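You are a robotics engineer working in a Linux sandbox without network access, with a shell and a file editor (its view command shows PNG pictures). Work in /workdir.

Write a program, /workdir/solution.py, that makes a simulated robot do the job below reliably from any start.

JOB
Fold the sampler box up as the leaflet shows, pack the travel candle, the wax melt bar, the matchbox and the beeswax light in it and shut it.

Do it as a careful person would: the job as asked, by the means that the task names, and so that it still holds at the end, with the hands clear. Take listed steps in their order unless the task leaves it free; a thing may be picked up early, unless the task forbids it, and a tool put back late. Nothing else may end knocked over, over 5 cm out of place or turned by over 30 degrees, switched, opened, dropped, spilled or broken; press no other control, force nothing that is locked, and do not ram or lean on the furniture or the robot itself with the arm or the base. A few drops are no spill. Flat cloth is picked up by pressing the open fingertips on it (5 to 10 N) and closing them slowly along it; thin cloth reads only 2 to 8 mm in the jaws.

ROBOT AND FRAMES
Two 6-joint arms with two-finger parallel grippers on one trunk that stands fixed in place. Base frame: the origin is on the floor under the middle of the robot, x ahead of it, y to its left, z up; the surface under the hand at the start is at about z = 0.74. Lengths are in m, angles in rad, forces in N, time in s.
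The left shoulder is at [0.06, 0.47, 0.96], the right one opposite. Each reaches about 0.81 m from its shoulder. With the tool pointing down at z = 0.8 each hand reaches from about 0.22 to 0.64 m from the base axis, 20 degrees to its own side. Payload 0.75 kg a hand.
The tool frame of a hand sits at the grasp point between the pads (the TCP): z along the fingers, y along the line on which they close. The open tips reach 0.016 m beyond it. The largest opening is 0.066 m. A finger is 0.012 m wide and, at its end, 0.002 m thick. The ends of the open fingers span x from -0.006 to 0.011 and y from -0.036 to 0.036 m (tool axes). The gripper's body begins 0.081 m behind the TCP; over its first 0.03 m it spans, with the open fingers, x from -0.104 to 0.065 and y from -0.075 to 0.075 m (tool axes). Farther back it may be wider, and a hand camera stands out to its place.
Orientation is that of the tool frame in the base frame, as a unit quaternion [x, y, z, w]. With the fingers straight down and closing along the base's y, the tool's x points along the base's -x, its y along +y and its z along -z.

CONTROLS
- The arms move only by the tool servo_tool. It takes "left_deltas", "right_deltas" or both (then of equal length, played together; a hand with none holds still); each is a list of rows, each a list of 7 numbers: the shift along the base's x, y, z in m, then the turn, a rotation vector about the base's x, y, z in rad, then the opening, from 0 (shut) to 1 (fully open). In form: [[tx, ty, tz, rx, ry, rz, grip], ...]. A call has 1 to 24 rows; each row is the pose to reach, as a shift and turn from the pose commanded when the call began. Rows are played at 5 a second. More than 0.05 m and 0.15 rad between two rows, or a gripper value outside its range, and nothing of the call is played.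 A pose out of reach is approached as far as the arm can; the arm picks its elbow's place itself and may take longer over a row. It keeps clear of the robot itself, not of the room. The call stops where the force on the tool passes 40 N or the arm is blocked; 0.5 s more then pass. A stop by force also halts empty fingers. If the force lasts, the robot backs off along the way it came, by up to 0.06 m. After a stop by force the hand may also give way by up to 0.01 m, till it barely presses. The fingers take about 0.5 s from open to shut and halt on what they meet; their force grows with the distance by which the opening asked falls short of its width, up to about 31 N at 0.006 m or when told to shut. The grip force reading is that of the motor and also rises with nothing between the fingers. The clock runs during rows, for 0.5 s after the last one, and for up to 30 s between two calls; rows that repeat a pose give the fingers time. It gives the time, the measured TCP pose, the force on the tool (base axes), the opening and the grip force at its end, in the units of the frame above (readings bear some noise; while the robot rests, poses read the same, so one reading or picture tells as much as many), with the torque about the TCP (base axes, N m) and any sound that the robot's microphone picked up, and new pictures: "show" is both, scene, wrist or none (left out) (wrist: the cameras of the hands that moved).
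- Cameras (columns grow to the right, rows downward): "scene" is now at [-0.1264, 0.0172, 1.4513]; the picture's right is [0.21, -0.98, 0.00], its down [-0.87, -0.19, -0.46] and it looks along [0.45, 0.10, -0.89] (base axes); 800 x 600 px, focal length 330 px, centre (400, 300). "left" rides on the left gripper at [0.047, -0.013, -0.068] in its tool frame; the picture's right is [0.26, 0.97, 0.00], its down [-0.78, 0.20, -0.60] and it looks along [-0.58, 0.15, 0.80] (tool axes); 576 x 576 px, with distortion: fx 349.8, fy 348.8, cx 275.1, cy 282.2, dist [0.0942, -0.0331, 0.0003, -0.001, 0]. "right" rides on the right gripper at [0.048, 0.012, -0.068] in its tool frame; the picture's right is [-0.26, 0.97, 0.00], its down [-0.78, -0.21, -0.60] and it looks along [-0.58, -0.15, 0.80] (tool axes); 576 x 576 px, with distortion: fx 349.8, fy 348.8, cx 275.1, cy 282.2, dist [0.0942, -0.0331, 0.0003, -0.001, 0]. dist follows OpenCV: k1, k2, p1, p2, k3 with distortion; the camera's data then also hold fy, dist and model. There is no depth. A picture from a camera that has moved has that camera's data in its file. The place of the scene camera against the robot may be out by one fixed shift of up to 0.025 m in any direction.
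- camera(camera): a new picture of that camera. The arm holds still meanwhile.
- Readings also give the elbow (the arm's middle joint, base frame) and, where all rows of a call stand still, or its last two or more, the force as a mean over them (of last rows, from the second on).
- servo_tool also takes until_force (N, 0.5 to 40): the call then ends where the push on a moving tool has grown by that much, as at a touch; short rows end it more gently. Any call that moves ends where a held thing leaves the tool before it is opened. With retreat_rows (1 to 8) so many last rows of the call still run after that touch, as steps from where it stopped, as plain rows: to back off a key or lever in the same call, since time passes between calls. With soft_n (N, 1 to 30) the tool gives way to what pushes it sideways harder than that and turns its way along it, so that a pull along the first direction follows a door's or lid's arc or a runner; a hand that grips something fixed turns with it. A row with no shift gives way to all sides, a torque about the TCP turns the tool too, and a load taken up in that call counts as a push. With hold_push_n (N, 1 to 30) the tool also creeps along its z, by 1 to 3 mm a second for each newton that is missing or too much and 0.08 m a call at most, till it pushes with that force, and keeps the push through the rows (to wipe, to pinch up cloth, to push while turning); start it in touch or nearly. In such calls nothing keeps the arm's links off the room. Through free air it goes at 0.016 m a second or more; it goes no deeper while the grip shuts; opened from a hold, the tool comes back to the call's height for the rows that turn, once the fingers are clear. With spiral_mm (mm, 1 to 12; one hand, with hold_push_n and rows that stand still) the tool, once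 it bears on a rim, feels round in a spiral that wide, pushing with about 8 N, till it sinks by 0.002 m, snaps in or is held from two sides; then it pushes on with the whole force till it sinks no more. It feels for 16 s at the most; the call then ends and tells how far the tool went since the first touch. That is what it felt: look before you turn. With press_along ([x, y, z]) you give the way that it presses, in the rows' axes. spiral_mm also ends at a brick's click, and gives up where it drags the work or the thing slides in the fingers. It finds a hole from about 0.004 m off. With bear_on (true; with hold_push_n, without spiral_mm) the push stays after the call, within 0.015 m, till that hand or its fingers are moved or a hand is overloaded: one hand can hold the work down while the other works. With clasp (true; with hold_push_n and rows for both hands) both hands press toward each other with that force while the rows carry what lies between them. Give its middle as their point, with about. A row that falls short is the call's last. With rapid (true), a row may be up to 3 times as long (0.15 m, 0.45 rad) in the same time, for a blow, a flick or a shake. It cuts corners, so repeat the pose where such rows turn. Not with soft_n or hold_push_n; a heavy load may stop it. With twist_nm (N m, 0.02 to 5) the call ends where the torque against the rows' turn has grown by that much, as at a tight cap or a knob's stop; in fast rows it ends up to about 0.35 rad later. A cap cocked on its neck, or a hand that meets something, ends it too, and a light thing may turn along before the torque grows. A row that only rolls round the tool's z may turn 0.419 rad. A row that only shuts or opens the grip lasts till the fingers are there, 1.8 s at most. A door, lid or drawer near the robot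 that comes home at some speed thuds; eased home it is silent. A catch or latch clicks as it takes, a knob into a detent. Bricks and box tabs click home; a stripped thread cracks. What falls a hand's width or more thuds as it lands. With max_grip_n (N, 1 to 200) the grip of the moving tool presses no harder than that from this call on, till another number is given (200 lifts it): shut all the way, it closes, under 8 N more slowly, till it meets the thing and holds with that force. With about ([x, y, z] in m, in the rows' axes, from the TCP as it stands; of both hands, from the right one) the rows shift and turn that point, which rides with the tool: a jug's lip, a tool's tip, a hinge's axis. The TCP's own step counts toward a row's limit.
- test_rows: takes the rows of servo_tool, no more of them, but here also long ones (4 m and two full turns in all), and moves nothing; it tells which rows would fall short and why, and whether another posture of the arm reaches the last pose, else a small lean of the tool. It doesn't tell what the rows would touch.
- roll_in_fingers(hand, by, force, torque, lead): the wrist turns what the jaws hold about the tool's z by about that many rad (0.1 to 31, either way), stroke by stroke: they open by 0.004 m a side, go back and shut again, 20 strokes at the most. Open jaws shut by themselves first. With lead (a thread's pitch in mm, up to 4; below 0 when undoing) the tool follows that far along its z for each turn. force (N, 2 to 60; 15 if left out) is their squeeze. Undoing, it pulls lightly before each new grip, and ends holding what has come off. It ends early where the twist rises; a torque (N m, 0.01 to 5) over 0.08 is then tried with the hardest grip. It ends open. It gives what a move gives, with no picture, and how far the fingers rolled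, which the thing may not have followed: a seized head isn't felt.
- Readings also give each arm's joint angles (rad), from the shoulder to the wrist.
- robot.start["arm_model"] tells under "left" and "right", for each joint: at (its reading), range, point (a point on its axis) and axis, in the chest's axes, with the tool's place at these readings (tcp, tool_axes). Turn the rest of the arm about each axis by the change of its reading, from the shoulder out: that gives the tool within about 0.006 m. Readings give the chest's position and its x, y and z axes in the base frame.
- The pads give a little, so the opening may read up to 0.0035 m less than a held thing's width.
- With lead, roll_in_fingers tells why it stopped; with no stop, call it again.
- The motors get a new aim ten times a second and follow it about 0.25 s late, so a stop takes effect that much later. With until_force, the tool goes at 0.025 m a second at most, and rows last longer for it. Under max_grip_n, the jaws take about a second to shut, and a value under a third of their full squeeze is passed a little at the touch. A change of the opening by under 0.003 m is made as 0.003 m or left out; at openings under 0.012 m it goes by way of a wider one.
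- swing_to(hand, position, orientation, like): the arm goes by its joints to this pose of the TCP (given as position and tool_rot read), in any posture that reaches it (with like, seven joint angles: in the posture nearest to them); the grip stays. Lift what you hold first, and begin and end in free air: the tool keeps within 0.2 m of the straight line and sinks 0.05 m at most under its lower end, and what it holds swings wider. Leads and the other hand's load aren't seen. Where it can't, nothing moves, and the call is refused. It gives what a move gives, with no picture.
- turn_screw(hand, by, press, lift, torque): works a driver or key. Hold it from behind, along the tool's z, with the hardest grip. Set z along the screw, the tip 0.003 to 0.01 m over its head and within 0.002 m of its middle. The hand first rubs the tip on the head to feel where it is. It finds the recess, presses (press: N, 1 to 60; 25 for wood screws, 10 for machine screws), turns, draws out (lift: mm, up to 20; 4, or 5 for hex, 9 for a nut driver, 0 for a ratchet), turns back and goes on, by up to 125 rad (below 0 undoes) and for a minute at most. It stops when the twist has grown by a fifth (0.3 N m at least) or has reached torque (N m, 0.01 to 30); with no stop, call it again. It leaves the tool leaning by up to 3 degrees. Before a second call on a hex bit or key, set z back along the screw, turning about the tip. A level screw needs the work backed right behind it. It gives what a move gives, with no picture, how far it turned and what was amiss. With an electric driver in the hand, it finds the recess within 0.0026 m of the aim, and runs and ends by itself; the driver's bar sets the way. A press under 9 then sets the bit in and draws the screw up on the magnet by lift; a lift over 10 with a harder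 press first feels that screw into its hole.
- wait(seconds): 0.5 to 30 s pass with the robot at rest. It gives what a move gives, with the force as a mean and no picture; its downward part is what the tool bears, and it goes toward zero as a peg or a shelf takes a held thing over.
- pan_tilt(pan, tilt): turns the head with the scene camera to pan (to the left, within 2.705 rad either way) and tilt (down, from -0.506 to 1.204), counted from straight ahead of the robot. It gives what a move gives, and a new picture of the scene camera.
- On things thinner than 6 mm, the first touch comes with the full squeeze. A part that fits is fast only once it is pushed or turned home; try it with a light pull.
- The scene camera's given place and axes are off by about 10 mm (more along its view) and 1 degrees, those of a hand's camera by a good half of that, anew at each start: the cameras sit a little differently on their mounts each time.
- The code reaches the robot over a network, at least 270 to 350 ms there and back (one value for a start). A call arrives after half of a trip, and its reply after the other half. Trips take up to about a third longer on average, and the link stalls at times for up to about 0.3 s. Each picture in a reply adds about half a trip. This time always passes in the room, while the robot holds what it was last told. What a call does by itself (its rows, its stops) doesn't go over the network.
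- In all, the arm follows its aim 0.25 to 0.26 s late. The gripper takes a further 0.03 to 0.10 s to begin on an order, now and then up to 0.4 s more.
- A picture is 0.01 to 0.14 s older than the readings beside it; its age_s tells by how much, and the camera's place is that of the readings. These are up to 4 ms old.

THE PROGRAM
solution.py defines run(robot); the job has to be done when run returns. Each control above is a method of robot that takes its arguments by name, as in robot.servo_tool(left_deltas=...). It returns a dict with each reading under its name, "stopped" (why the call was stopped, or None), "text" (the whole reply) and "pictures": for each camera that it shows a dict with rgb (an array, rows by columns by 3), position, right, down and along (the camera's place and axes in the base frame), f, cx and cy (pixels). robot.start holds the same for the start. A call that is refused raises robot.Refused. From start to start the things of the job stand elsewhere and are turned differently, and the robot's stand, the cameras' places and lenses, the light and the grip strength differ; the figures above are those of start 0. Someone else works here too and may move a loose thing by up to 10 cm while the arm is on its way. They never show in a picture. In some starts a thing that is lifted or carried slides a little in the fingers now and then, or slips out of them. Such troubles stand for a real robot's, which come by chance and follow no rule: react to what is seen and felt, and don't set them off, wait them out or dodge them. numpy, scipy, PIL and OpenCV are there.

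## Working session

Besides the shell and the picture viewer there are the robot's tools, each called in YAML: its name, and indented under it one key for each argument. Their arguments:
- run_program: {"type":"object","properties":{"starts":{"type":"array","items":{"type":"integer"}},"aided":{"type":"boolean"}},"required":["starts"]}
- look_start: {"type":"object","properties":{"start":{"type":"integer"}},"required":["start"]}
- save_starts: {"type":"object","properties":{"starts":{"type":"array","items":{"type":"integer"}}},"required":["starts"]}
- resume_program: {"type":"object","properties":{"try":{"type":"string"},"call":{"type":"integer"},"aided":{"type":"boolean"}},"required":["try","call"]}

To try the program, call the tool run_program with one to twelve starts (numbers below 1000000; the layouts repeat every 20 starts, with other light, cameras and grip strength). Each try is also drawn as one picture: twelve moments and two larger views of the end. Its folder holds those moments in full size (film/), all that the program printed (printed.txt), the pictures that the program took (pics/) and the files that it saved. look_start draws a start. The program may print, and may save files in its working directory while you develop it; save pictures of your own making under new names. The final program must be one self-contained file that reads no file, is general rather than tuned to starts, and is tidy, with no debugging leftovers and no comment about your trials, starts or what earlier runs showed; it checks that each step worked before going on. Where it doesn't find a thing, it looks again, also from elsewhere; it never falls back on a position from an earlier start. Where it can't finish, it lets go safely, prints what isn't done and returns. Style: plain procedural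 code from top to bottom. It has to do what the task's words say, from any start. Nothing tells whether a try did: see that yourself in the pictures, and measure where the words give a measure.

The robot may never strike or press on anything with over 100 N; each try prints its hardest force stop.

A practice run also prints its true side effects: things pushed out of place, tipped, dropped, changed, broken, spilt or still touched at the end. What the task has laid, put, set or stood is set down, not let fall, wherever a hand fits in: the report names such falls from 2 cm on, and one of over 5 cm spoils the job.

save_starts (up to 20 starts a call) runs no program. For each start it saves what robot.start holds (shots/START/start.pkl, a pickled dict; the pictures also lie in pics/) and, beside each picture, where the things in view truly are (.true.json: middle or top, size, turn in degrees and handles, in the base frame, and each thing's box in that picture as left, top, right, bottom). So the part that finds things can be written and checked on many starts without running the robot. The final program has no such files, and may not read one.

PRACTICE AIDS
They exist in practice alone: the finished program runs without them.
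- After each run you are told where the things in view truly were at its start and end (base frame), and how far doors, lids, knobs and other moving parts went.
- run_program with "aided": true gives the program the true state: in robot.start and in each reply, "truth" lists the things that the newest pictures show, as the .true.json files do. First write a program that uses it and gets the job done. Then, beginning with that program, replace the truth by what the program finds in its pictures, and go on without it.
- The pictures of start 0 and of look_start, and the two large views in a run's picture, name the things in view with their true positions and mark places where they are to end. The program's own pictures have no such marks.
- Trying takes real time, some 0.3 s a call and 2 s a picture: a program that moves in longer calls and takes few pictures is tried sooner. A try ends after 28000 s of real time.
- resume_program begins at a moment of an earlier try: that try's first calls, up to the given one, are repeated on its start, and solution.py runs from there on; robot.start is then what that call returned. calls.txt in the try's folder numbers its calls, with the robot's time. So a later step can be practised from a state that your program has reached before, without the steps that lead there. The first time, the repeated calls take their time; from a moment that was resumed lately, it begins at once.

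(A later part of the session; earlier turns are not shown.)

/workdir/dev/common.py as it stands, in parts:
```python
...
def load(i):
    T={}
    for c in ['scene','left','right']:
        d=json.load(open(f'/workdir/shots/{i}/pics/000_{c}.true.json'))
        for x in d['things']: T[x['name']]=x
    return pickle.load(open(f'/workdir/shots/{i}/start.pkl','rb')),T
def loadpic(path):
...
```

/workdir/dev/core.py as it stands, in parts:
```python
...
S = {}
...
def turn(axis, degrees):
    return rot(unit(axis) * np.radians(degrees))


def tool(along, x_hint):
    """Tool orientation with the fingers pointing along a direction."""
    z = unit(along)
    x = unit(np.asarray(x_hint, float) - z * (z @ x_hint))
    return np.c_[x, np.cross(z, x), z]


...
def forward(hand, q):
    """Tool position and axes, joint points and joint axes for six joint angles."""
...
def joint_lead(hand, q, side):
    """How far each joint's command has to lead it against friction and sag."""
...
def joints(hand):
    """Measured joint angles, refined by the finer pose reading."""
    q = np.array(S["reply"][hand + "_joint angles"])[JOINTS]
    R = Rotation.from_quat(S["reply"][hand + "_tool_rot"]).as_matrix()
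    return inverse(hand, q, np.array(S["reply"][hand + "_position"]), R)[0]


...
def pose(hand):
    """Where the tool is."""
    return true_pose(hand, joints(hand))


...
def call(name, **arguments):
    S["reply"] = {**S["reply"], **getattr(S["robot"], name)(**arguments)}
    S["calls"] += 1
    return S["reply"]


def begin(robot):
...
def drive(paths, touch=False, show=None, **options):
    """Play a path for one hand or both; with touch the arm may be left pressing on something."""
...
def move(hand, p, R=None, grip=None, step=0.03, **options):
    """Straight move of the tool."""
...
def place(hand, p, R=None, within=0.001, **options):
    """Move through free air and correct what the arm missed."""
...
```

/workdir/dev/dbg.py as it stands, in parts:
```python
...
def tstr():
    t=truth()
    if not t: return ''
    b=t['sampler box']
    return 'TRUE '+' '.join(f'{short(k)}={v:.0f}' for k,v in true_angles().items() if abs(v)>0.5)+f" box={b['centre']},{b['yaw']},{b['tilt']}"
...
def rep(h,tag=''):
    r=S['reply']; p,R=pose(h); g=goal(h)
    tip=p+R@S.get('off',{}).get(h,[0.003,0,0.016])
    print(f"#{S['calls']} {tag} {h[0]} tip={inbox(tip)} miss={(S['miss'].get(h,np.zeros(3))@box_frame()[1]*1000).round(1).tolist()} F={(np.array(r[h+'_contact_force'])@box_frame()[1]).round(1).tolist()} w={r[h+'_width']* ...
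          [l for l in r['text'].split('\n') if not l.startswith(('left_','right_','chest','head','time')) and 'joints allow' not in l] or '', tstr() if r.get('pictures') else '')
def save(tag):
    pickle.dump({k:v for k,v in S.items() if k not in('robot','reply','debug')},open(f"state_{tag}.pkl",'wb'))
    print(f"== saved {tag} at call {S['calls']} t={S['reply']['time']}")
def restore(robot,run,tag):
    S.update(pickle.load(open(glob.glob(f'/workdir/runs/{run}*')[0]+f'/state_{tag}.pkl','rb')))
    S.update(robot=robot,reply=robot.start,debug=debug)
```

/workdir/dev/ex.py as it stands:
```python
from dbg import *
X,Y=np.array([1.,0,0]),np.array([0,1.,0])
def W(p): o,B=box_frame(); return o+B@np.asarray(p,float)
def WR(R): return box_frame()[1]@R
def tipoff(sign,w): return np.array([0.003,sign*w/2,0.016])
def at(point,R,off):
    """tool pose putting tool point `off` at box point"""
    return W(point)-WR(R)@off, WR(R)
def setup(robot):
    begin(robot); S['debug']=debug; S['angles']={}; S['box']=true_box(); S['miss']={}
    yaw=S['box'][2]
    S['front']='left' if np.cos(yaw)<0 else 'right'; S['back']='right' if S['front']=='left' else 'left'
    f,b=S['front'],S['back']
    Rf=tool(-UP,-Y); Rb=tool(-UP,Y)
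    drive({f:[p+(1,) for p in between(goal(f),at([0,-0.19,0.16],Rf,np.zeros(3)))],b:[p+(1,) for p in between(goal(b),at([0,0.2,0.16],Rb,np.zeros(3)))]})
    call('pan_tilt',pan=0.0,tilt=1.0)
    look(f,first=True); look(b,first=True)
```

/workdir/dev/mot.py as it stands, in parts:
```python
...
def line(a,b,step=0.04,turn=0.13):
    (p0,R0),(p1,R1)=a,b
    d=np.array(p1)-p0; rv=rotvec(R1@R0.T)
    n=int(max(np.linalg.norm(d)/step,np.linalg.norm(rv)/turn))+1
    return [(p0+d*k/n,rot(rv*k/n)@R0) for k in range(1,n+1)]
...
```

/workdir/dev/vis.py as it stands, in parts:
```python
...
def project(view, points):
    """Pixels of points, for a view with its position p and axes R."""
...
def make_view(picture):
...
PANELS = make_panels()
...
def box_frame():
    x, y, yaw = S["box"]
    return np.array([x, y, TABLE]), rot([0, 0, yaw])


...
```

resume_program:
  try: "011_start2"
  call: 45
  aided: true

```text
start 2: the program ran to its end; ended at 136 s after 21 calls; force stops 0; side effects: sampler is still touched; sampler right side is still touched; picture: runs/012_start2/film.png
truly, at the start (base frame, m): sampler box middle [0.409, 0.002, 0.741], turned -174.0 degrees; travel candle middle [0.472, -0.392, 0.75], turned -117.0 degrees; sampler box inside top [0.409, 0.0, 0.743], turned -174.0 degrees; wax melt bar middle [0.298, -0.356, 0.749], turned -61.0 degrees; matchbox middle [0.671, -0.171, 0.748], turned 128.0 degrees; beeswax light middle [0.515, 0.232, 0.749], turned 166.0 degrees; sampler box right side middle [0.299, -0.009, 0.741], turned to 0.0 degrees (shut 90.0, open 0.0); sampler box front wall middle [0.398, 0.108, 0.741], turned to -0.0 degrees (shut 90.0, open 0.0); sampler box right front ear middle [0.288, 0.098, 0.741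], turned to -0.0 degrees (shut 90.0, open 0.0); sampler box right lid wing middle [0.33, -0.218, 0.741], turned to 0.0 degrees (shut 90.0, open 0.0); sampler box wall top middle [0.396, 0.135, 0.741], turned to -0.0 degrees (shut 90.0, open 0.0); sampler box lid middle [0.43, -0.204, 0.741], turned to 0.0 degrees (shut 90.0, open 0.0); sampler box inner wall middle [0.393, 0.163, 0.741], turned to 0.0 degrees (shut 90.0, open 0.0); sampler box right back ear middle [0.31, -0.114, 0.741], turned to 0.0 degrees (shut 90.0, open 0.0); sampler box back wall middle [0.42, -0.104, 0.741], turned to -0.0 degrees (shut 90.0, open 0.0); sampler box lid flap middle [0.44, -0.3, 0.741], turned to 0.0 degrees (shut 90.0, open 0.0)
truly, at the end (base frame, m): sampler box middle [0.43, 0.011, 0.741], turned 180.0 degrees; travel candle middle [0.472, -0.392, 0.75], turned -117.0 degrees; sampler box inside top [0.43, 0.01, 0.743], turned 180.0 degrees; wax melt bar middle [0.298, -0.356, 0.749], turned -61.0 degrees; matchbox middle [0.671, -0.171, 0.748], turned 128.0 degrees; beeswax light middle [0.515, 0.232, 0.749], turned 166.0 degrees; sampler box back wall middle [0.429, -0.095, 0.742], turned to 0.2 degrees (shut 90.0, open 0.0); sampler box right side middle [0.346, 0.012, 0.766], turned to 94.2 degrees (shut 90.0, open 0.0); sampler box right front ear middle [0.346, 0.119, 0.766], turned to -0.0 degrees (shut 90.0, open 0.0); sampler box right back ear middle [0.345, -0.094, 0.766], turned to 0.1 degrees (shut 90.0, open 0.0); sampler box front wall middle [0.431, 0.118, 0.742], turned to 0.2 degrees (shut 90.0, open 0.0); sampler box left back ear middle [0.54, -0.095, 0.742], turned to 0.1 degrees (shut 90.0, open 0.0); sampler box left side middle [0.541, 0.01,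 0.742], turned to 0.1 degrees (shut 90.0, open 0.0); sampler box wall top middle [0.431, 0.145, 0.742], turned to -0.0 degrees (shut 90.0, open 0.0); sampler box lid middle [0.429, -0.196, 0.742], turned to -0.2 degrees (shut 90.0, open 0.0); sampler box inner wall middle [0.432, 0.173, 0.742], turned to -0.0 degrees (shut 90.0, open 0.0)
truly, parts that move: sampler box right side turns from 90 (shut) to 0 (open) degrees: 0 at the start, 0 to 130.1 on the way, 94.2 at the end; sampler box front wall turns from 90 (shut) to 0 (open) degrees: -0 at the start, -0 to 0.2 on the way, 0.2 at the end; sampler box right front ear turns from 90 (shut) to 0 (open) degrees: -0 at the start, -0 to -0 on the way, -0 at the end; sampler box right lid wing turns from 90 (shut) to 0 (open) degrees: 0 at the start, 0 to 0 on the way, 0 at the end; sampler box wall top turns from 90 (shut) to 0 (open) degrees: -0 at the start, -0 to -0 on the way, -0 at the end; sampler box lid turns from 90 (shut) to 0 (open) degrees: 0 at the start, -0.2 to 0 on the way, -0.2 at the end; sampler box inner wall turns from 90 (shut) to 0 (open) degrees: 0 at the start, 0 to 0 on the way, -0 at the end; sampler box right back ear turns from 90 (shut) to 0 (open) degrees: 0 at the start, 0 to 0.1 on the way, 0.1 at the end
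#48  l tip=[141.3, -40.4, 2.9] miss=[-0.5, -0.4, 0.0] F=[1.1, -6.2, 1.1] w=66.0  
#49  l tip=[130.2, -38.7, 3.2] miss=[0.3, 1.1, 0.3] F=[2.8, -6.3, 3.1] w=66.0  TRUE side+=8 box=[0.43, 0.011, 0.741],-180.0,0
#50 push 30 l tip=[127.3, -38.2, 16.5] miss=[5.1, 1.9, -3.9] F=[3.4, -1.2, -6.9] w=66.0  TRUE side+=23 box=[0.43, 0.011, 0.741],-180.0,0
#51 push 45 l tip=[123.3, -38.5, 24.4] miss=[7.1, 1.6, -4.6] F=[4.7, -1.2, -6.6] w=66.0  TRUE side+=33 box=[0.43, 0.011, 0.741],180.0,0
#52    off l tip=[128.2, -38.8, 6.8] miss=[1.9, 1.2, 0.5] F=[-1.3, 2.4, 2.8] w=66.0  TRUE side+=14 box=[0.43, 0.011, 0.741],180.0,0
#53 push 60 l tip=[115.3, -40.2, 32.3] miss=[7.3, 0.0, -3.4] F=[5.6, -3.9, -4.6] w=66.0  TRUE side+=47 box=[0.43, 0.011, 0.741],180.0,0
#54    off l tip=[125.0, -38.7, 15.8] miss=[1.3, 1.3, -0.7] F=[0.0, 2.5, 1.5] w=66.0  TRUE side+=25 box=[0.43, 0.011, 0.741],180.0,0
#55 push 80 l tip=[101.8, -37.6, 38.2] miss=[6.7, 2.7, -2.7] F=[8.4, -7.0, 0.9] w=66.0  TRUE side+=65 box=[0.43, 0.011, 0.741],180.0,0
#56    off l tip=[116.9, -39.3, 26.8] miss=[0.7, 0.5, -1.4] F=[0.0, 2.5, 2.0] w=66.0  TRUE side+=41 box=[0.43, 0.011, 0.741],180.0,0
#57 push 95 l tip=[89.9, -37.5, 40.8] miss=[5.3, 2.6, -0.8] F=[7.8, -8.6, 2.8] w=66.0  TRUE side+=82 box=[0.43, 0.011, 0.741],180.0,0
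#58    off l tip=[108.9, -38.1, 34.8] miss=[0.6, 1.7, -0.2] F=[-2.9, 6.1, -3.3] w=66.0  TRUE side+=55 box=[0.43, 0.011, 0.741],180.0,0
#59 push 110 l tip=[80.3, -35.6, 40.3] miss=[6.1, 4.3, 0.7] F=[7.7, -5.4, 2.8] w=66.0  TRUE side+=96 box=[0.43, 0.011, 0.741],180.0,0
#60    off l tip=[100.7, -39.9, 39.0] miss=[1.7, 0.0, -0.6] F=[-2.3, 6.8, -2.7] w=66.0  TRUE side+=67 box=[0.43, 0.011, 0.741],180.0,0
#61 push 125 l tip=[68.9, -32.7, 36.8] miss=[4.2, 6.9, 1.8] F=[5.1, -1.1, 3.6] w=66.0  TRUE side+=114 box=[0.43, 0.011, 0.741],180.0,0
#62    off l tip=[90.6, -38.0, 41.1] miss=[1.9, 1.7, -0.3] F=[-3.0, 7.4, -3.5] w=66.0  TRUE side+=81 box=[0.43, 0.011, 0.741],180.0,0
#63 push 140 l tip=[60.9, -35.3, 29.6] miss=[4.1, 4.7, 1.4] F=[8.0, -6.7, 4.1] w=66.0  TRUE side+=130 box=[0.43, 0.011, 0.741],180.0,0
#64    off l tip=[80.4, -37.8, 40.4] miss=[2.3, 2.2, -0.2] F=[-3.1, 6.8, -4.8] w=66.0  TRUE side+=96 box=[0.43, 0.011, 0.741],180.0,0
TRUE side+=94 box=[0.43, 0.011, 0.741],180.0,0
== saved c at call 66 t=135.2
```

```bash
cd /workdir; cat > solution.py <<'E'
import sys; sys.path.insert(0,'/workdir/dev')
from ex import *
def run(robot):
    restore(robot,'012','c')
    f,b=S['front'],S['back']
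    R=tool(turn(Y,30)@-UP,-Y); sg=np.sign(R[0,1]); off=tipoff(sg,OPENING); S['off']={f:off}
    def pt(a,r=0.04): 
        a=np.radians(a); return [SIDE_X+r*np.cos(a)+0.0014*np.sin(a),-0.04,0.0014+r*np.sin(a)-0.0014*np.cos(a)]
    drive({f:[at(pt(k),R,off) for k in (90,75,60)]},touch=True,show='wrist'); rep(f,f'   off')
    call('wait',seconds=20); call('camera',camera=f); print(tstr())
    for a in [148,156,165]:
        drive({f:[at(pt(k),R,off) for k in list(np.arange(70,a,10))+[a]]},touch=True,show='wrist'); rep(f,f'push {a}')
        drive({f:[at(pt(k),R,off) for k in np.arange(a-10,55,-10)]},touch=True,show='wrist'); rep(f,f'   off')
    call('wait',seconds=20); call('camera',camera=f); print(tstr())
    call('wait',seconds=30); call('camera',camera=f); print(tstr())
    save('c')
E
```

```text
(no output)
```

resume_program:
  try: "012_start2"
  call: 66
  aided: true

```text
start 2: the program ran to its end; ended at 233 s after 13 calls; force stops 0; side effects: sampler is still touched; picture: runs/013_start2/film.png
truly, at the start (base frame, m): sampler box middle [0.409, 0.002, 0.741], turned -174.0 degrees; travel candle middle [0.472, -0.392, 0.75], turned -117.0 degrees; sampler box inside top [0.409, 0.0, 0.743], turned -174.0 degrees; wax melt bar middle [0.298, -0.356, 0.749], turned -61.0 degrees; matchbox middle [0.671, -0.171, 0.748], turned 128.0 degrees; beeswax light middle [0.515, 0.232, 0.749], turned 166.0 degrees; sampler box right side middle [0.299, -0.009, 0.741], turned to 0.0 degrees (shut 90.0, open 0.0); sampler box front wall middle [0.398, 0.108, 0.741], turned to -0.0 degrees (shut 90.0, open 0.0); sampler box right front ear middle [0.288, 0.098, 0.741], turned to -0.0 degrees (shut 90.0, open 0.0); sampler box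 right lid wing middle [0.33, -0.218, 0.741], turned to 0.0 degrees (shut 90.0, open 0.0); sampler box wall top middle [0.396, 0.135, 0.741], turned to -0.0 degrees (shut 90.0, open 0.0); sampler box lid middle [0.43, -0.204, 0.741], turned to 0.0 degrees (shut 90.0, open 0.0); sampler box inner wall middle [0.393, 0.163, 0.741], turned to 0.0 degrees (shut 90.0, open 0.0); sampler box right back ear middle [0.31, -0.114, 0.741], turned to 0.0 degrees (shut 90.0, open 0.0); sampler box back wall middle [0.42, -0.104, 0.741], turned to -0.0 degrees (shut 90.0, open 0.0); sampler box lid flap middle [0.44, -0.3, 0.741], turned to 0.0 degrees (shut 90.0, open 0.0)
truly, at the end (base frame, m): sampler box middle [0.433, 0.009, 0.741], turned 178.0 degrees; travel candle middle [0.472, -0.392, 0.75], turned -117.0 degrees; sampler box inside top [0.433, 0.007, 0.743], turned 178.0 degrees; wax melt bar middle [0.298, -0.356, 0.749], turned -61.0 degrees; matchbox middle [0.671, -0.171, 0.748], turned 128.0 degrees; beeswax light middle [0.515, 0.232, 0.749], turned 166.0 degrees; sampler box back wall middle [0.428, -0.097, 0.742], turned to 0.2 degrees (shut 90.0, open 0.0); sampler box right side middle [0.343, 0.013, 0.766], turned to 81.5 degrees (shut 90.0, open 0.0); sampler box right front ear middle [0.347, 0.12, 0.766], turned to -0.7 degrees (shut 90.0, open 0.0); sampler box right back ear middle [0.338, -0.093, 0.766], turned to -0.8 degrees (shut 90.0, open 0.0); sampler box left back ear middle [0.539, -0.101, 0.742], turned to 0.1 degrees (shut 90.0, open 0.0); sampler box left side middle [0.544, 0.004, 0.742], turned to 0.1 degrees (shut 90.0, open 0.0); sampler box front wall middle [0.437, 0.115, 0.742], turned to 0.1 degrees (shut 90.0, open 0.0); sampler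 box lid middle [0.424, -0.198, 0.742], turned to -0.2 degrees (shut 90.0, open 0.0); sampler box wall top middle [0.439, 0.143, 0.742], turned to -0.0 degrees (shut 90.0, open 0.0); sampler box inner wall middle [0.44, 0.17, 0.742], turned to -0.0 degrees (shut 90.0, open 0.0)
truly, parts that move: sampler box right side turns from 90 (shut) to 0 (open) degrees: 0 at the start, 0 to 141.6 on the way, 81.5 at the end; sampler box front wall turns from 90 (shut) to 0 (open) degrees: -0 at the start, -0 to 0.2 on the way, 0.1 at the end; sampler box right front ear turns from 90 (shut) to 0 (open) degrees: -0 at the start, -14.4 to -0 on the way, -0.7 at the end; sampler box right lid wing turns from 90 (shut) to 0 (open) degrees: 0 at the start, 0 to 0 on the way, 0 at the end; sampler box wall top turns from 90 (shut) to 0 (open) degrees: -0 at the start, -0 to -0 on the way, -0 at the end; sampler box lid turns from 90 (shut) to 0 (open) degrees: 0 at the start, -0.2 to 0 on the way, -0.2 at the end; sampler box inner wall turns from 90 (shut) to 0 (open) degrees: 0 at the start, 0 to 0 on the way, -0 at the end; sampler box right back ear turns from 90 (shut) to 0 (open) degrees: 0 at the start, -14.3 to 0.1 on the way, -0.8 at the end
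#67    off l tip=[108.2, -37.1, 36.8] miss=[0.5, 2.8, 1.4] F=[-3.9, 7.3, -1.7] w=66.0  TRUE side+=68 box=[0.43, 0.011, 0.741],180.0,0
TRUE side+=68 box=[0.43, 0.011, 0.741],180.0,0
#70 push 148 l tip=[57.4, -35.4, 27.0] miss=[4.1, 4.7, 3.2] F=[9.4, -10.1, 7.4] w=66.0  TRUE side+=138 fear+=-5 bear+=-5 box=[0.43, 0.011, 0.741],179.0,0
#71    off l tip=[109.0, -38.9, 35.9] miss=[0.2, 0.9, 1.4] F=[-3.2, 6.0, -2.4] w=66.0  TRUE side+=75 fear+=-1 bear+=-1 box=[0.43, 0.011, 0.741],179.0,0
#72 push 156 l tip=[54.3, -35.1, 25.9] miss=[3.9, 5.2, 6.9] F=[14.3, -14.9, 13.6] w=66.0  TRUE side+=140 fear+=-11 bear+=-11 box=[0.431, 0.01, 0.741],179.0,0
#73    off l tip=[110.3, -38.7, 35.8] miss=[0.4, 1.2, 2.0] F=[-2.7, 6.6, -1.7] w=66.0  TRUE side+=79 fear+=-1 bear+=-1 box=[0.431, 0.01, 0.741],179.0,0
#74 push 165 l tip=[51.4, -35.5, 24.8] miss=[3.4, 4.8, 11.8] F=[15.7, -15.6, 19.9] w=66.0  TRUE side+=142 fear+=-14 bear+=-14 box=[0.433, 0.008, 0.741],178.0,0
#75    off l tip=[105.2, -38.1, 37.9] miss=[0.7, 1.7, 0.9] F=[-3.4, 7.0, -1.9] w=66.0  TRUE side+=82 fear+=-1 bear+=-1 box=[0.433, 0.008, 0.741],178.0,0
TRUE side+=82 fear+=-1 bear+=-1 box=[0.433, 0.009, 0.741],178.0,0
TRUE side+=82 fear+=-1 bear+=-1 box=[0.433, 0.009, 0.741],178.0,0
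== saved c at call 79 t=232.1
```

```bash
cd /workdir; ls runs/013_start2/film | head -20; python3 -c "
import cv2
im=cv2.imread('runs/013_start2/film.png'); print(im.shape)"
```

```text
00_64s.png
01_70s.png
02_83s.png
03_89s.png
04_95s.png
05_106s.png
06_112s.png
07_159s.png
08_169s.png
09_180s.png
10_232s.png
11_233s.png
(1000, 1280, 3)
```

View /workdir/runs/013_start2/film.png

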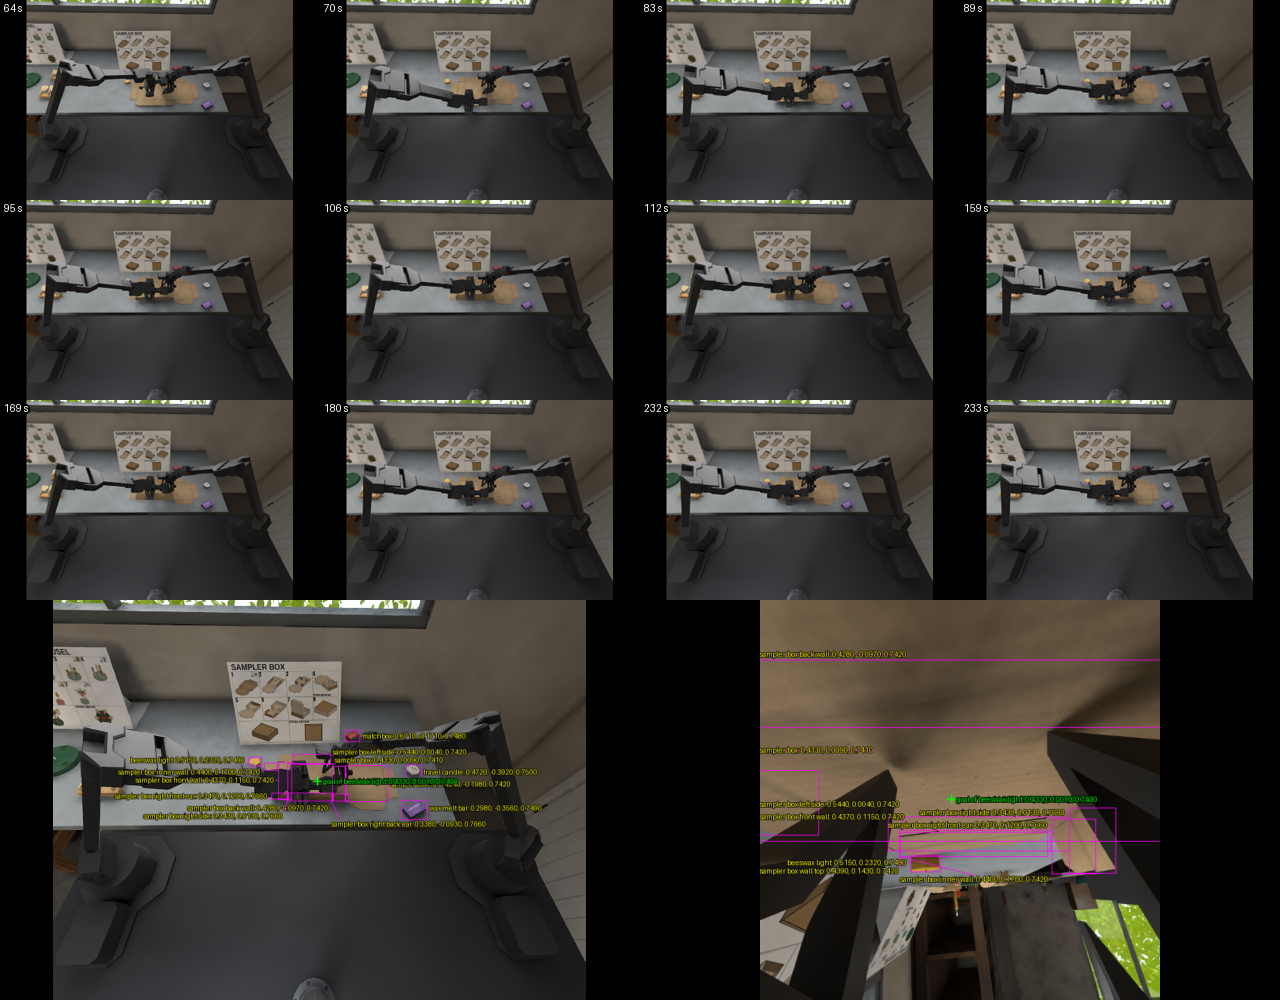

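```bash
cd /workdir; cat > solution.py <<'E'
import sys; sys.path.insert(0,'/workdir/dev')
from ex import *
def run(robot):
    begin(robot)
    r=call('pan_tilt',pan=0.0,tilt=0.9)
    pic=r['pictures']['scene']; c=np.array(pic['position']); al=np.array(pic['along']); dn=np.array(pic['down'])
    move('right',[0.35,-0.40,1.05])
    p=c+al*0.38+[0,-0.08,0]
    for k,xh in enumerate([dn,al,-al]):
        R=tool(-Y,xh)
        try:
            place('left',p,R)
        except Failed as e: print(e); continue
        r=call('camera',camera='scene'); v=make_view(r['pictures']['scene']); P,R=pose('left')
        im=cv2.resize((255*(v['rgb'][:,:,::-1]/255.)**0.5).astype(np.uint8),None,fx=3,fy=3,interpolation=cv2.INTER_CUBIC)
        ax=0 if k==0 else 1
        for a in np.arange(-0.12,0.121,0.02):
            for z in np.arange(-0.26,0.021,0.02):
                q=np.zeros(3); q[ax]=a; q[2]=z
                u=project(v,P+R@q)*3+1; cv2.circle(im,tuple(u.round().astype(int)),2,(0,0,255) if abs(a)<1e-6 or abs(z)<1e-6 else (0,255,255),-1)
        u=(project(v,P+R@[0,0,-0.1])*3).astype(int)
        cv2.imwrite(f'hand{k}.png',im[u[1]-340:u[1]+340,u[0]-420:u[0]+340])
E
```

```text
(no output)
```

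run_program:
  starts: [0]

```text
start 0: the program ran to its end; ended at 22 s after 12 calls; force stops 0; side effects: none; picture: runs/014_start0/film.png
truly, at the start (base frame, m): sampler box middle [0.471, 0.061, 0.741], turned -177.0 degrees; travel candle middle [0.411, -0.321, 0.75], turned 121.0 degrees; sampler box inside top [0.471, 0.06, 0.743], turned -177.0 degrees; wax melt bar middle [0.516, -0.34, 0.749], turned 89.0 degrees; matchbox middle [0.609, -0.269, 0.748], turned -123.0 degrees; beeswax light middle [0.419, 0.372, 0.749], turned -26.0 degrees; sampler box right front ear middle [0.354, 0.163, 0.741], turned to -0.0 degrees (shut 90.0, open 0.0); sampler box right side middle [0.36, 0.055, 0.741], turned to 0.0 degrees (shut 90.0, open 0.0); sampler box right lid wing middle [0.382, -0.154, 0.741], turned to 0.0 degrees (shut 90.0, open 0.0); sampler box front wall middle [0.465, 0.168, 0.741], turned to -0.0 degrees (shut 90.0, open 0.0); sampler box wall top middle [0.463, 0.195, 0.741], turned to -0.0 degrees (shut 90.0, open 0.0); sampler box lid flap middle [0.487, -0.242, 0.741], turned to 0.0 degrees (shut 90.0, open 0.0); sampler box inner wall middle [0.461, 0.223, 0.741], turned to 0.0 degrees (shut 90.0, open 0.0); sampler box right back ear middle [0.366, -0.05, 0.741], turned to 0.0 degrees (shut 90.0, open 0.0); sampler box lid middle [0.482, -0.146, 0.741], turned to 0.0 degrees (shut 90.0, open 0.0); sampler box back wall middle [0.476, -0.045, 0.741], turned to -0.0 degrees (shut 90.0, open 0.0)
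truly, at the end (base frame, m): sampler box middle [0.471, 0.061, 0.741], turned -177.0 degrees; travel candle middle [0.411, -0.321, 0.75], turned 121.0 degrees; sampler box inside top [0.471, 0.06, 0.743], turned -177.0 degrees; wax melt bar middle [0.516, -0.34, 0.749], turned 89.0 degrees; matchbox middle [0.609, -0.269, 0.748], turned -123.0 degrees; beeswax light middle [0.419, 0.372, 0.749], turned -26.0 degrees; sampler box lid flap middle [0.487, -0.242, 0.741], turned to 0.0 degrees (shut 90.0, open 0.0); sampler box right lid wing middle [0.382, -0.154, 0.741], turned to 0.0 degrees (shut 90.0, open 0.0); sampler box lid middle [0.482, -0.146, 0.741], turned to 0.0 degrees (shut 90.0, open 0.0)
truly, parts that move: sampler box right front ear turns from 90 (shut) to 0 (open) degrees: -0 at the start, -0 to -0 on the way, -0 at the end; sampler box right side turns from 90 (shut) to 0 (open) degrees: 0 at the start, 0 to 0 on the way, 0 at the end; sampler box right lid wing turns from 90 (shut) to 0 (open) degrees: 0 at the start, 0 to 0 on the way, 0 at the end; sampler box front wall turns from 90 (shut) to 0 (open) degrees: -0 at the start, -0 to -0 on the way, -0 at the end; sampler box wall top turns from 90 (shut) to 0 (open) degrees: -0 at the start, -0 to -0 on the way, -0 at the end; sampler box lid flap turns from 90 (shut) to 0 (open) degrees: 0 at the start, 0 to 0 on the way, 0 at the end; sampler box inner wall turns from 90 (shut) to 0 (open) degrees: 0 at the start, 0 to 0 on the way, 0 at the end; sampler box right back ear turns from 90 (shut) to 0 (open) degrees: 0 at the start, 0 to 0 on the way, 0 at the end
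the left hand cannot reach [ 0.129 -0.08   1.171]
```

```bash
cd /workdir; python3 -c "
import cv2,glob,numpy as np
fs=sorted(glob.glob('runs/014*/hand*.png')); print(fs)
cv2.imwrite('pics/m.png',np.hstack([cv2.imread(f) for f in fs[:2]]))"
```

```text
['runs/014_start0/hand0.png', 'runs/014_start0/hand2.png']
```

View /workdir/pics/m.png

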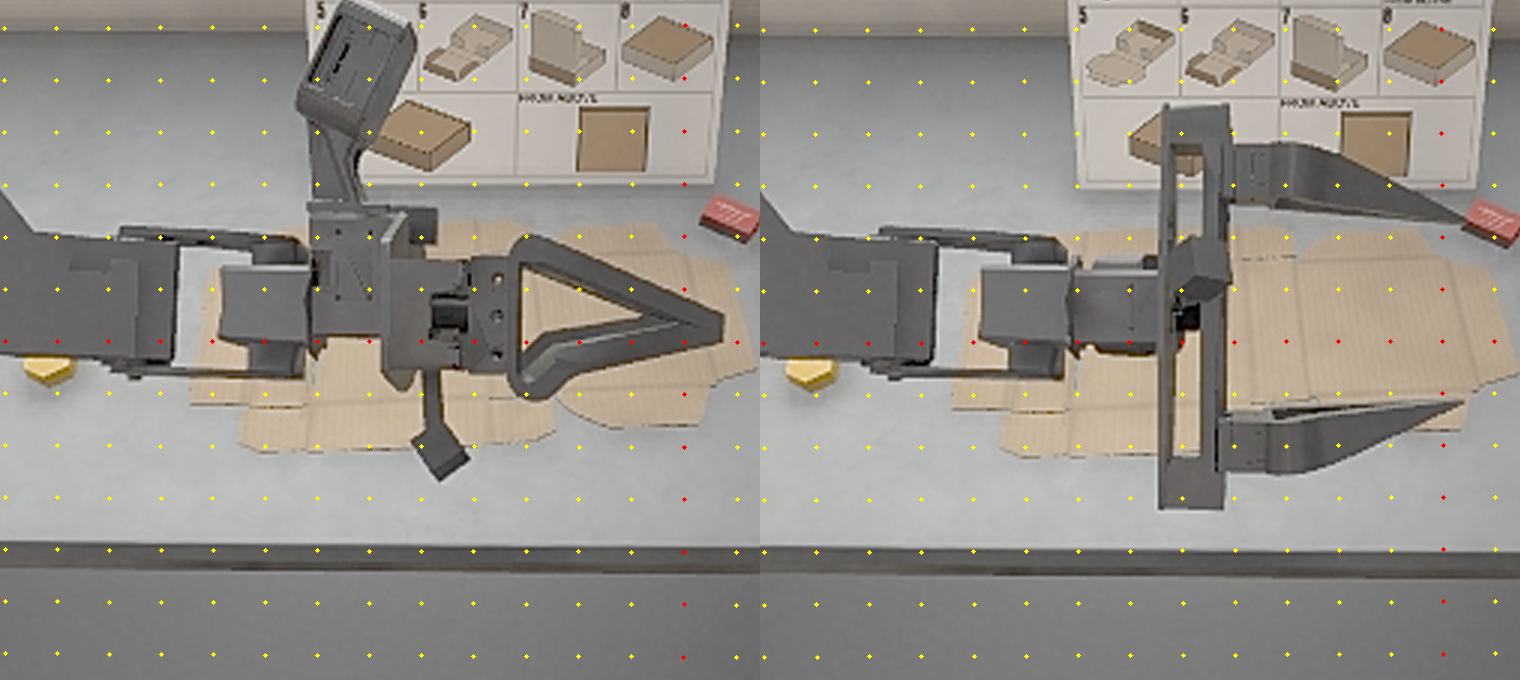

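```bash
cd /workdir; cat dev/common.py; cat > dev/t10.py <<'E'
import sys; sys.path.insert(0,'/workdir/dev')
import pickle,json
from vis import *
ims=[]
for i in range(20):
    st=pickle.load(open(f'/workdir/shots/{i}/start.pkl','rb')); v=make_view(st['pictures']['scene'])
    T={t['name']:t for t in json.load(open(f'/workdir/shots/{i}/pics/000_scene.true.json'))['things']}
    s=300; xs=0.80-np.arange(int(0.70*s))/s; ys=0.62-np.arange(int(1.28*s))/s
    P=np.stack(np.broadcast_arrays(xs[:,None],ys[None],0.74),-1); u=project(v,P).astype(np.float32)
    im=cv2.remap(v['rgb'][:,:,::-1],u[...,0],u[...,1],cv2.INTER_LINEAR); im=(255*(im/255.)**0.7).astype(np.uint8)
    px=lambda p:(int((0.62-p[1])*s),int((0.80-p[0])*s))
    for x in (0.2,0.3,0.4,0.5,0.6): cv2.line(im,px((x,0.62)),px((x,0.58)),(0,255,255)); cv2.line(im,px((x,-0.62)),px((x,-0.66)),(0,255,255)); cv2.circle(im,px((x,0)),1,(0,255,255),-1)
    b=T['sampler box']; S['box']=np.r_[b['centre'][:2],np.radians(b['yaw'])]; o,B=box_frame()
    for n,p in PANELS.items(): cv2.polylines(im,[np.array([px(o+B@np.r_[q,0]) for q in p['outline']])],True,(0,80,160),1)
    for n,c in (('travel candle',(255,255,255)),('wax melt bar',(255,0,200)),('matchbox',(0,0,255)),('beeswax light',(0,255,255))):
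        if n in T: cv2.circle(im,px(T[n]['centre']),int(max(T[n]['size'][:2])/2*s),c,1)
    cv2.putText(im,str(i),(20,16),0,0.6,(0,255,0),2); ims.append(im)
cv2.imwrite('/workdir/pics/m.png',np.vstack([np.hstack(ims[r:r+4]) for r in range(0,20,4)]))
E
python3 dev/t10.py
```

```text
import json,pickle,numpy as np,cv2
from scipy.spatial.transform import Rotation as Rot
np.set_printoptions(precision=4,suppress=True,linewidth=160)
def load(i):
    T={}
    for c in ['scene','left','right']:
        d=json.load(open(f'/workdir/shots/{i}/pics/000_{c}.true.json'))
        for x in d['things']: T[x['name']]=x
    return pickle.load(open(f'/workdir/shots/{i}/start.pkl','rb')),T
def loadpic(path):
    d=json.load(open(path+'.json'))
    for k in ['position','right','down','along','dist']:
        if k in d: d[k]=np.array(d[k],float)
    d['rgb']=cv2.imread(path+'.png')[:,:,::-1].copy()
    return d
def project(pic,P):
    P=np.asarray(P,float)-pic['position']
    z=P@pic['along']; x=P@pic['right']/z; y=P@pic['down']/z
    if 'dist' in pic:
        k1,k2,p1,p2,k3=pic['dist']; r2=np.minimum(x*x+y*y,1.8)
        g=1+k1*r2+k2*r2**2+k3*r2**3
        x,y=x*g+2*p1*x*y+p2*(r2+2*x*x), y*g+p1*(r2+2*y*y)+2*p2*x*y
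    return np.stack([pic['f']*x+pic['cx'],pic.get('fy',pic['f'])*y+pic['cy']],-1)
def ortho(pic,x0,x1,y0,y1,res,z=0.743):
    xs=np.arange(x1,x0,-res); ys=np.arange(y1,y0,-res)
    X,Y=np.meshgrid(xs,ys,indexing='ij')
    uv=project(pic,np.stack([X,Y,X*0+z],-1)).astype(np.float32)
    return cv2.remap(pic['rgb'],uv[...,0],uv[...,1],cv2.INTER_CUBIC)
```

View /workdir/pics/m.png

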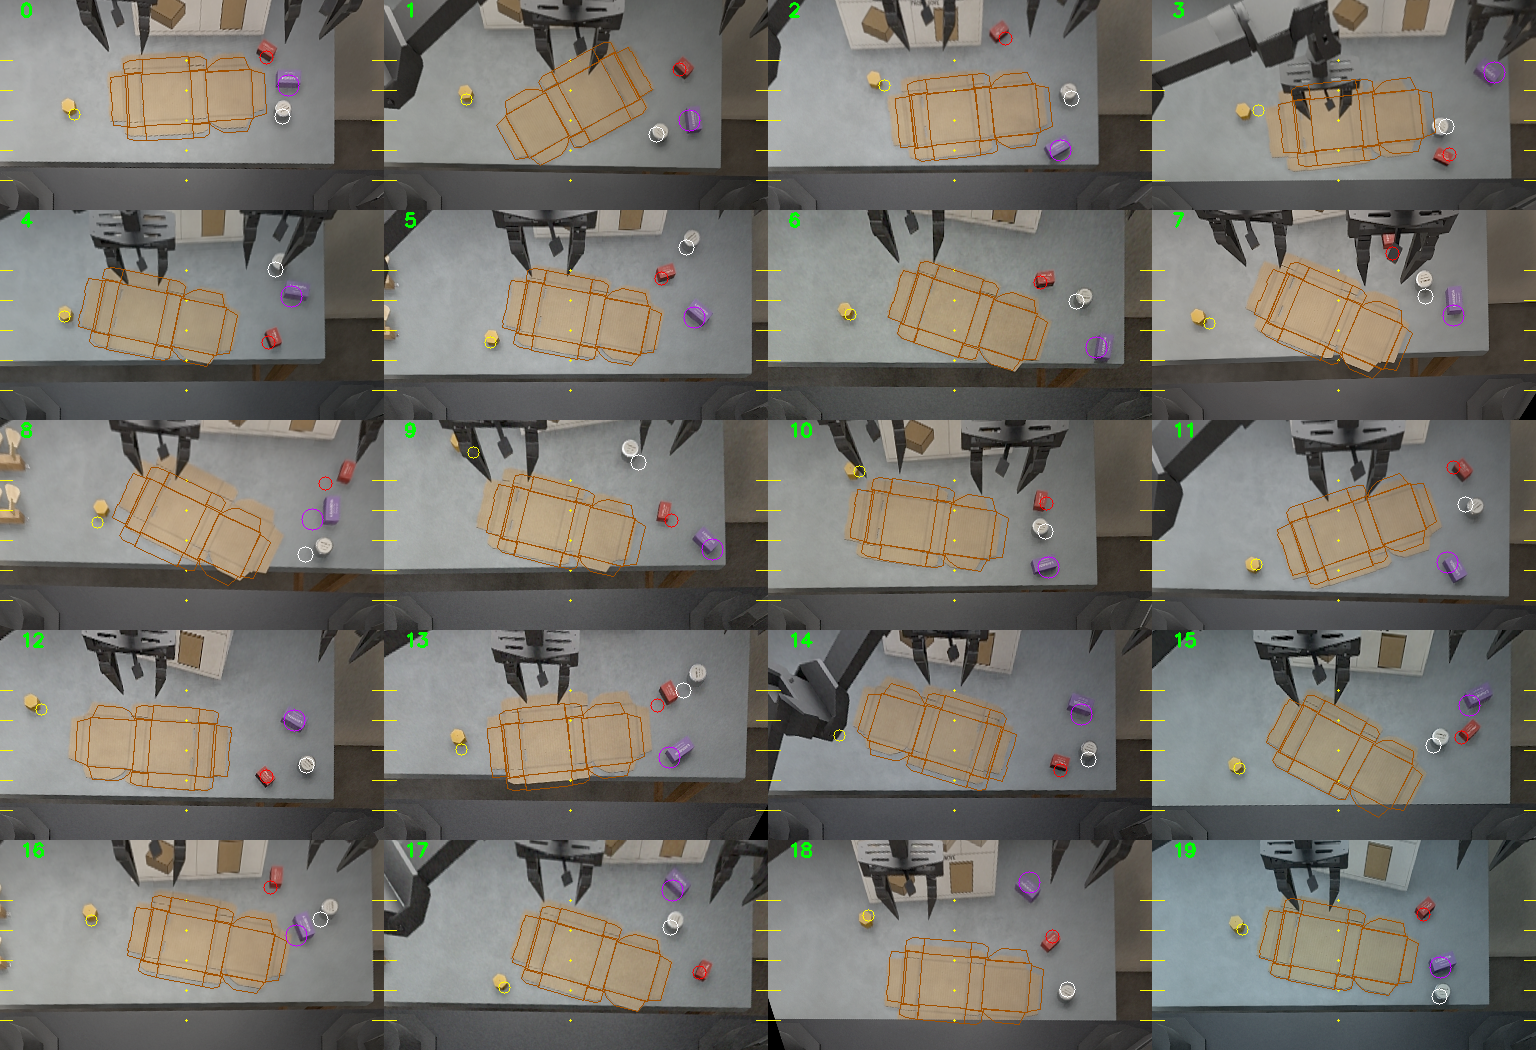

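```bash
cd /workdir; cat > solution.py <<'E'
import sys; sys.path.insert(0,'/workdir/dev')
from ex import *
def run(robot):
    begin(robot); log=[]; rng=np.random.default_rng(0)
    def rec(h):
        r=S['reply']; q=joints(h); p,R,pts,ax=forward(h,q); J=np.vstack([np.cross(ax,p-pts).T,ax.T])
        log.append((h,S['command'][h].copy(),q,J,np.r_[r[h+'_contact_force'],r[h+'_moment']],joint_lead(h,q,np.zeros(6))))
    for h,p,al in [('left',[0.33,0.25,0.76],[0,0,-1]),('left',[0.45,0.24,0.76],[0.2,-0.4,-1]),('right',[0.30,-0.25,0.76],[-0.3,0.3,-1])]:
        R=tool(al,[0,1 if h=='left' else -1,0]); p=np.array(p)
        move(h,p+[0,0,0.1],R,grip=0); rec(h); move(h,p+[0,0,0.01]); rec(h)
        for k in range(9):
            move(h,p+[*rng.uniform(-0.008,0.008,2),-0.008-0.012*rng.random()],rot(rng.normal(0,0.02,3))@R,touch=True); rec(h)
        move(h,p+[0,0,0.15],R)
    pickle.dump(log,open('log.pkl','wb'))
E
cat > dev/t11.py <<'E'
import pickle,glob,numpy as np
np.set_printoptions(precision=4,suppress=True,linewidth=160)
for f in sorted(glob.glob('/workdir/runs/015*/log.pkl')):
  L=pickle.load(open(f,'rb'))
  d=np.array([c-q for h,c,q,J,w,g in L]); t=np.array([-J.T@w for h,c,q,J,w,g in L]); g=np.array([l[5] for l in L])
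  for j in range(6):
    A=np.c_[d[:,j]-g[:,j],np.ones(len(d))]; s=np.linalg.lstsq(A,t[:,j],rcond=None)[0]
    print(j,s,'res',np.std(A@s-t[:,j]).round(3),'range',t[:,j].min().round(2),t[:,j].max().round(2))
E
```

```text
(no output)
```

run_program:
  starts: [0]

```text
start 0: the program ran to its end; ended at 62 s after 36 calls; force stops 13, the hardest at 57 N; side effects: none; picture: runs/015_start0/film.png
truly, at the start (base frame, m): sampler box middle [0.471, 0.061, 0.741], turned -177.0 degrees; travel candle middle [0.411, -0.321, 0.75], turned 121.0 degrees; sampler box inside top [0.471, 0.06, 0.743], turned -177.0 degrees; wax melt bar middle [0.516, -0.34, 0.749], turned 89.0 degrees; matchbox middle [0.609, -0.269, 0.748], turned -123.0 degrees; beeswax light middle [0.419, 0.372, 0.749], turned -26.0 degrees; sampler box right front ear middle [0.354, 0.163, 0.741], turned to -0.0 degrees (shut 90.0, open 0.0); sampler box right side middle [0.36, 0.055, 0.741], turned to 0.0 degrees (shut 90.0, open 0.0); sampler box right lid wing middle [0.382, -0.154, 0.741], turned to 0.0 degrees (shut 90.0, open 0.0); sampler box front wall middle [0.465, 0.168, 0.741], turned to -0.0 degrees (shut 90.0, open 0.0); sampler box wall top middle [0.463, 0.195, 0.741], turned to -0.0 degrees (shut 90.0, open 0.0); sampler box lid flap middle [0.487, -0.242, 0.741], turned to 0.0 degrees (shut 90.0, open 0.0); sampler box inner wall middle [0.461, 0.223, 0.741], turned to 0.0 degrees (shut 90.0, open 0.0); sampler box right back ear middle [0.366, -0.05, 0.741], turned to 0.0 degrees (shut 90.0, open 0.0); sampler box lid middle [0.482, -0.146, 0.741], turned to 0.0 degrees (shut 90.0, open 0.0); sampler box back wall middle [0.476, -0.045, 0.741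], turned to -0.0 degrees (shut 90.0, open 0.0)
truly, at the end (base frame, m): sampler box middle [0.481, 0.066, 0.742], turned -177.0 degrees; travel candle middle [0.411, -0.321, 0.75], turned 121.0 degrees; sampler box inside top [0.481, 0.065, 0.743], turned -177.0 degrees; wax melt bar middle [0.516, -0.34, 0.749], turned 89.0 degrees; matchbox middle [0.609, -0.269, 0.748], turned -123.0 degrees; beeswax light middle [0.419, 0.372, 0.749], turned -26.0 degrees; sampler box inner wall middle [0.472, 0.228, 0.742], turned to 0.0 degrees (shut 90.0, open 0.0); sampler box wall top middle [0.473, 0.2, 0.742], turned to -0.0 degrees (shut 90.0, open 0.0); sampler box front wall middle [0.475, 0.172, 0.742], turned to -0.0 degrees (shut 90.0, open 0.0); sampler box right front ear middle [0.364, 0.167, 0.742], turned to 0.0 degrees (shut 90.0, open 0.0); sampler box right lid wing middle [0.393, -0.15, 0.742], turned to 0.1 degrees (shut 90.0, open 0.0); sampler box left front ear middle [0.586, 0.18, 0.742], turned to -0.0 degrees (shut 90.0, open 0.0); sampler box lid flap middle [0.499, -0.237, 0.741], turned to 0.0 degrees (shut 90.0, open 0.0); sampler box right side middle [0.37, 0.06, 0.742], turned to 0.1 degrees (shut 90.0, open 0.0); sampler box right back ear middle [0.377, -0.046, 0.742], turned to 0.1 degrees (shut 90.0, open 0.0); sampler box left side middle [0.592, 0.073, 0.742], turned to 0.2 degrees (shut 90.0, open 0.0)
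truly, parts that move: sampler box right front ear turns from 90 (shut) to 0 (open) degrees: -0 at the start, -0 to -0 on the way, 0 at the end; sampler box right side turns from 90 (shut) to 0 (open) degrees: 0 at the start, 0 to 0.1 on the way, 0.1 at the end; sampler box right lid wing turns from 90 (shut) to 0 (open) degrees: 0 at the start, 0 to 0.1 on the way, 0.1 at the end; sampler box front wall turns from 90 (shut) to 0 (open) degrees: -0 at the start, -0 to -0 on the way, -0 at the end; sampler box wall top turns from 90 (shut) to 0 (open) degrees: -0 at the start, -0.1 to -0 on the way, -0 at the end; sampler box lid flap turns from 90 (shut) to 0 (open) degrees: 0 at the start, 0 to 0 on the way, 0 at the end; sampler box inner wall turns from 90 (shut) to 0 (open) degrees: 0 at the start, 0 to 0.1 on the way, 0 at the end; sampler box right back ear turns from 90 (shut) to 0 (open) degrees: 0 at the start, 0 to 0.1 on the way, 0.1 at the end
stopped: stopped in row 2 (left hand): the force on the tool passed its limit at 47 N (the readings are from after the stop); the commanded pose is now the measured one
stopped: stopped in row 2 (left hand): the force on the tool passed its limit at 49 N (the readings are from after the stop); the commanded pose is now the measured one
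stopped: stopped in row 2 (left hand): the force on the tool passed its limit at 46 N (the readings are from after the stop); the commanded pose is now the measured one
stopped: stopped in row 2 (left hand): the force on the tool passed its limit at 54 N (the readings are from after the stop); the commanded pose is now the measured one
stopped: stopped in row 2 (right hand): the force on the tool passed its limit at 48 N (the readings are from after the stop); the commanded pose is now the measured one
stopped: stopped in row 2 (right hand): the force on the tool passed its limit at 57 N (the readings are from after the stop); the commanded pose is now the measured one
stopped: stopped in row 2 (right hand): the force on the tool passed its limit at 47 N (the readings are from after the stop); the commanded pose is now the measured one
stopped: stopped in row 2 (right hand): the force on the tool passed its limit at 45 N (the readings are from after the stop); the commanded pose is now the measured one
stopped: stopped in row 2 (right hand): the force on the tool passed its limit at 42 N (the readings are from after the stop); the commanded pose is now the measured one
stopped: stopped in row 2 (right hand): the force on the tool passed its limit at 50 N (the readings are from after the stop); the commanded pose is now the measured one
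stopped: stopped in row 2 (right hand): the force on the tool passed its limit at 46 N (the readings are from after the stop); the commanded pose is now the measured one
stopped: stopped in row 2 (right hand): the force on the tool passed its limit at 47 N (the readings are from after the stop); the commanded pose is now the measured one
stopped: stopped in row 2 (right hand): the force on the tool passed its limit at 54 N (the readings are from after the stop); the commanded pose is now the measured one
```

```bash
cd /workdir; python3 dev/t11.py
```

```text
0 [69.696  -0.1222] res 0.57 range -1.55 1.74
1 [144.8586   0.6681] res 1.994 range -0.68 14.05
2 [210.3623  -0.0217] res 1.307 range -4.39 6.14
3 [ 8.1038 -0.0919] res 0.243 range -0.74 0.47
4 [90.0522 -0.0396] res 1.013 range -4.41 1.61
5 [ 0.4975 -0.0043] res 0.054 range -0.16 0.08
```

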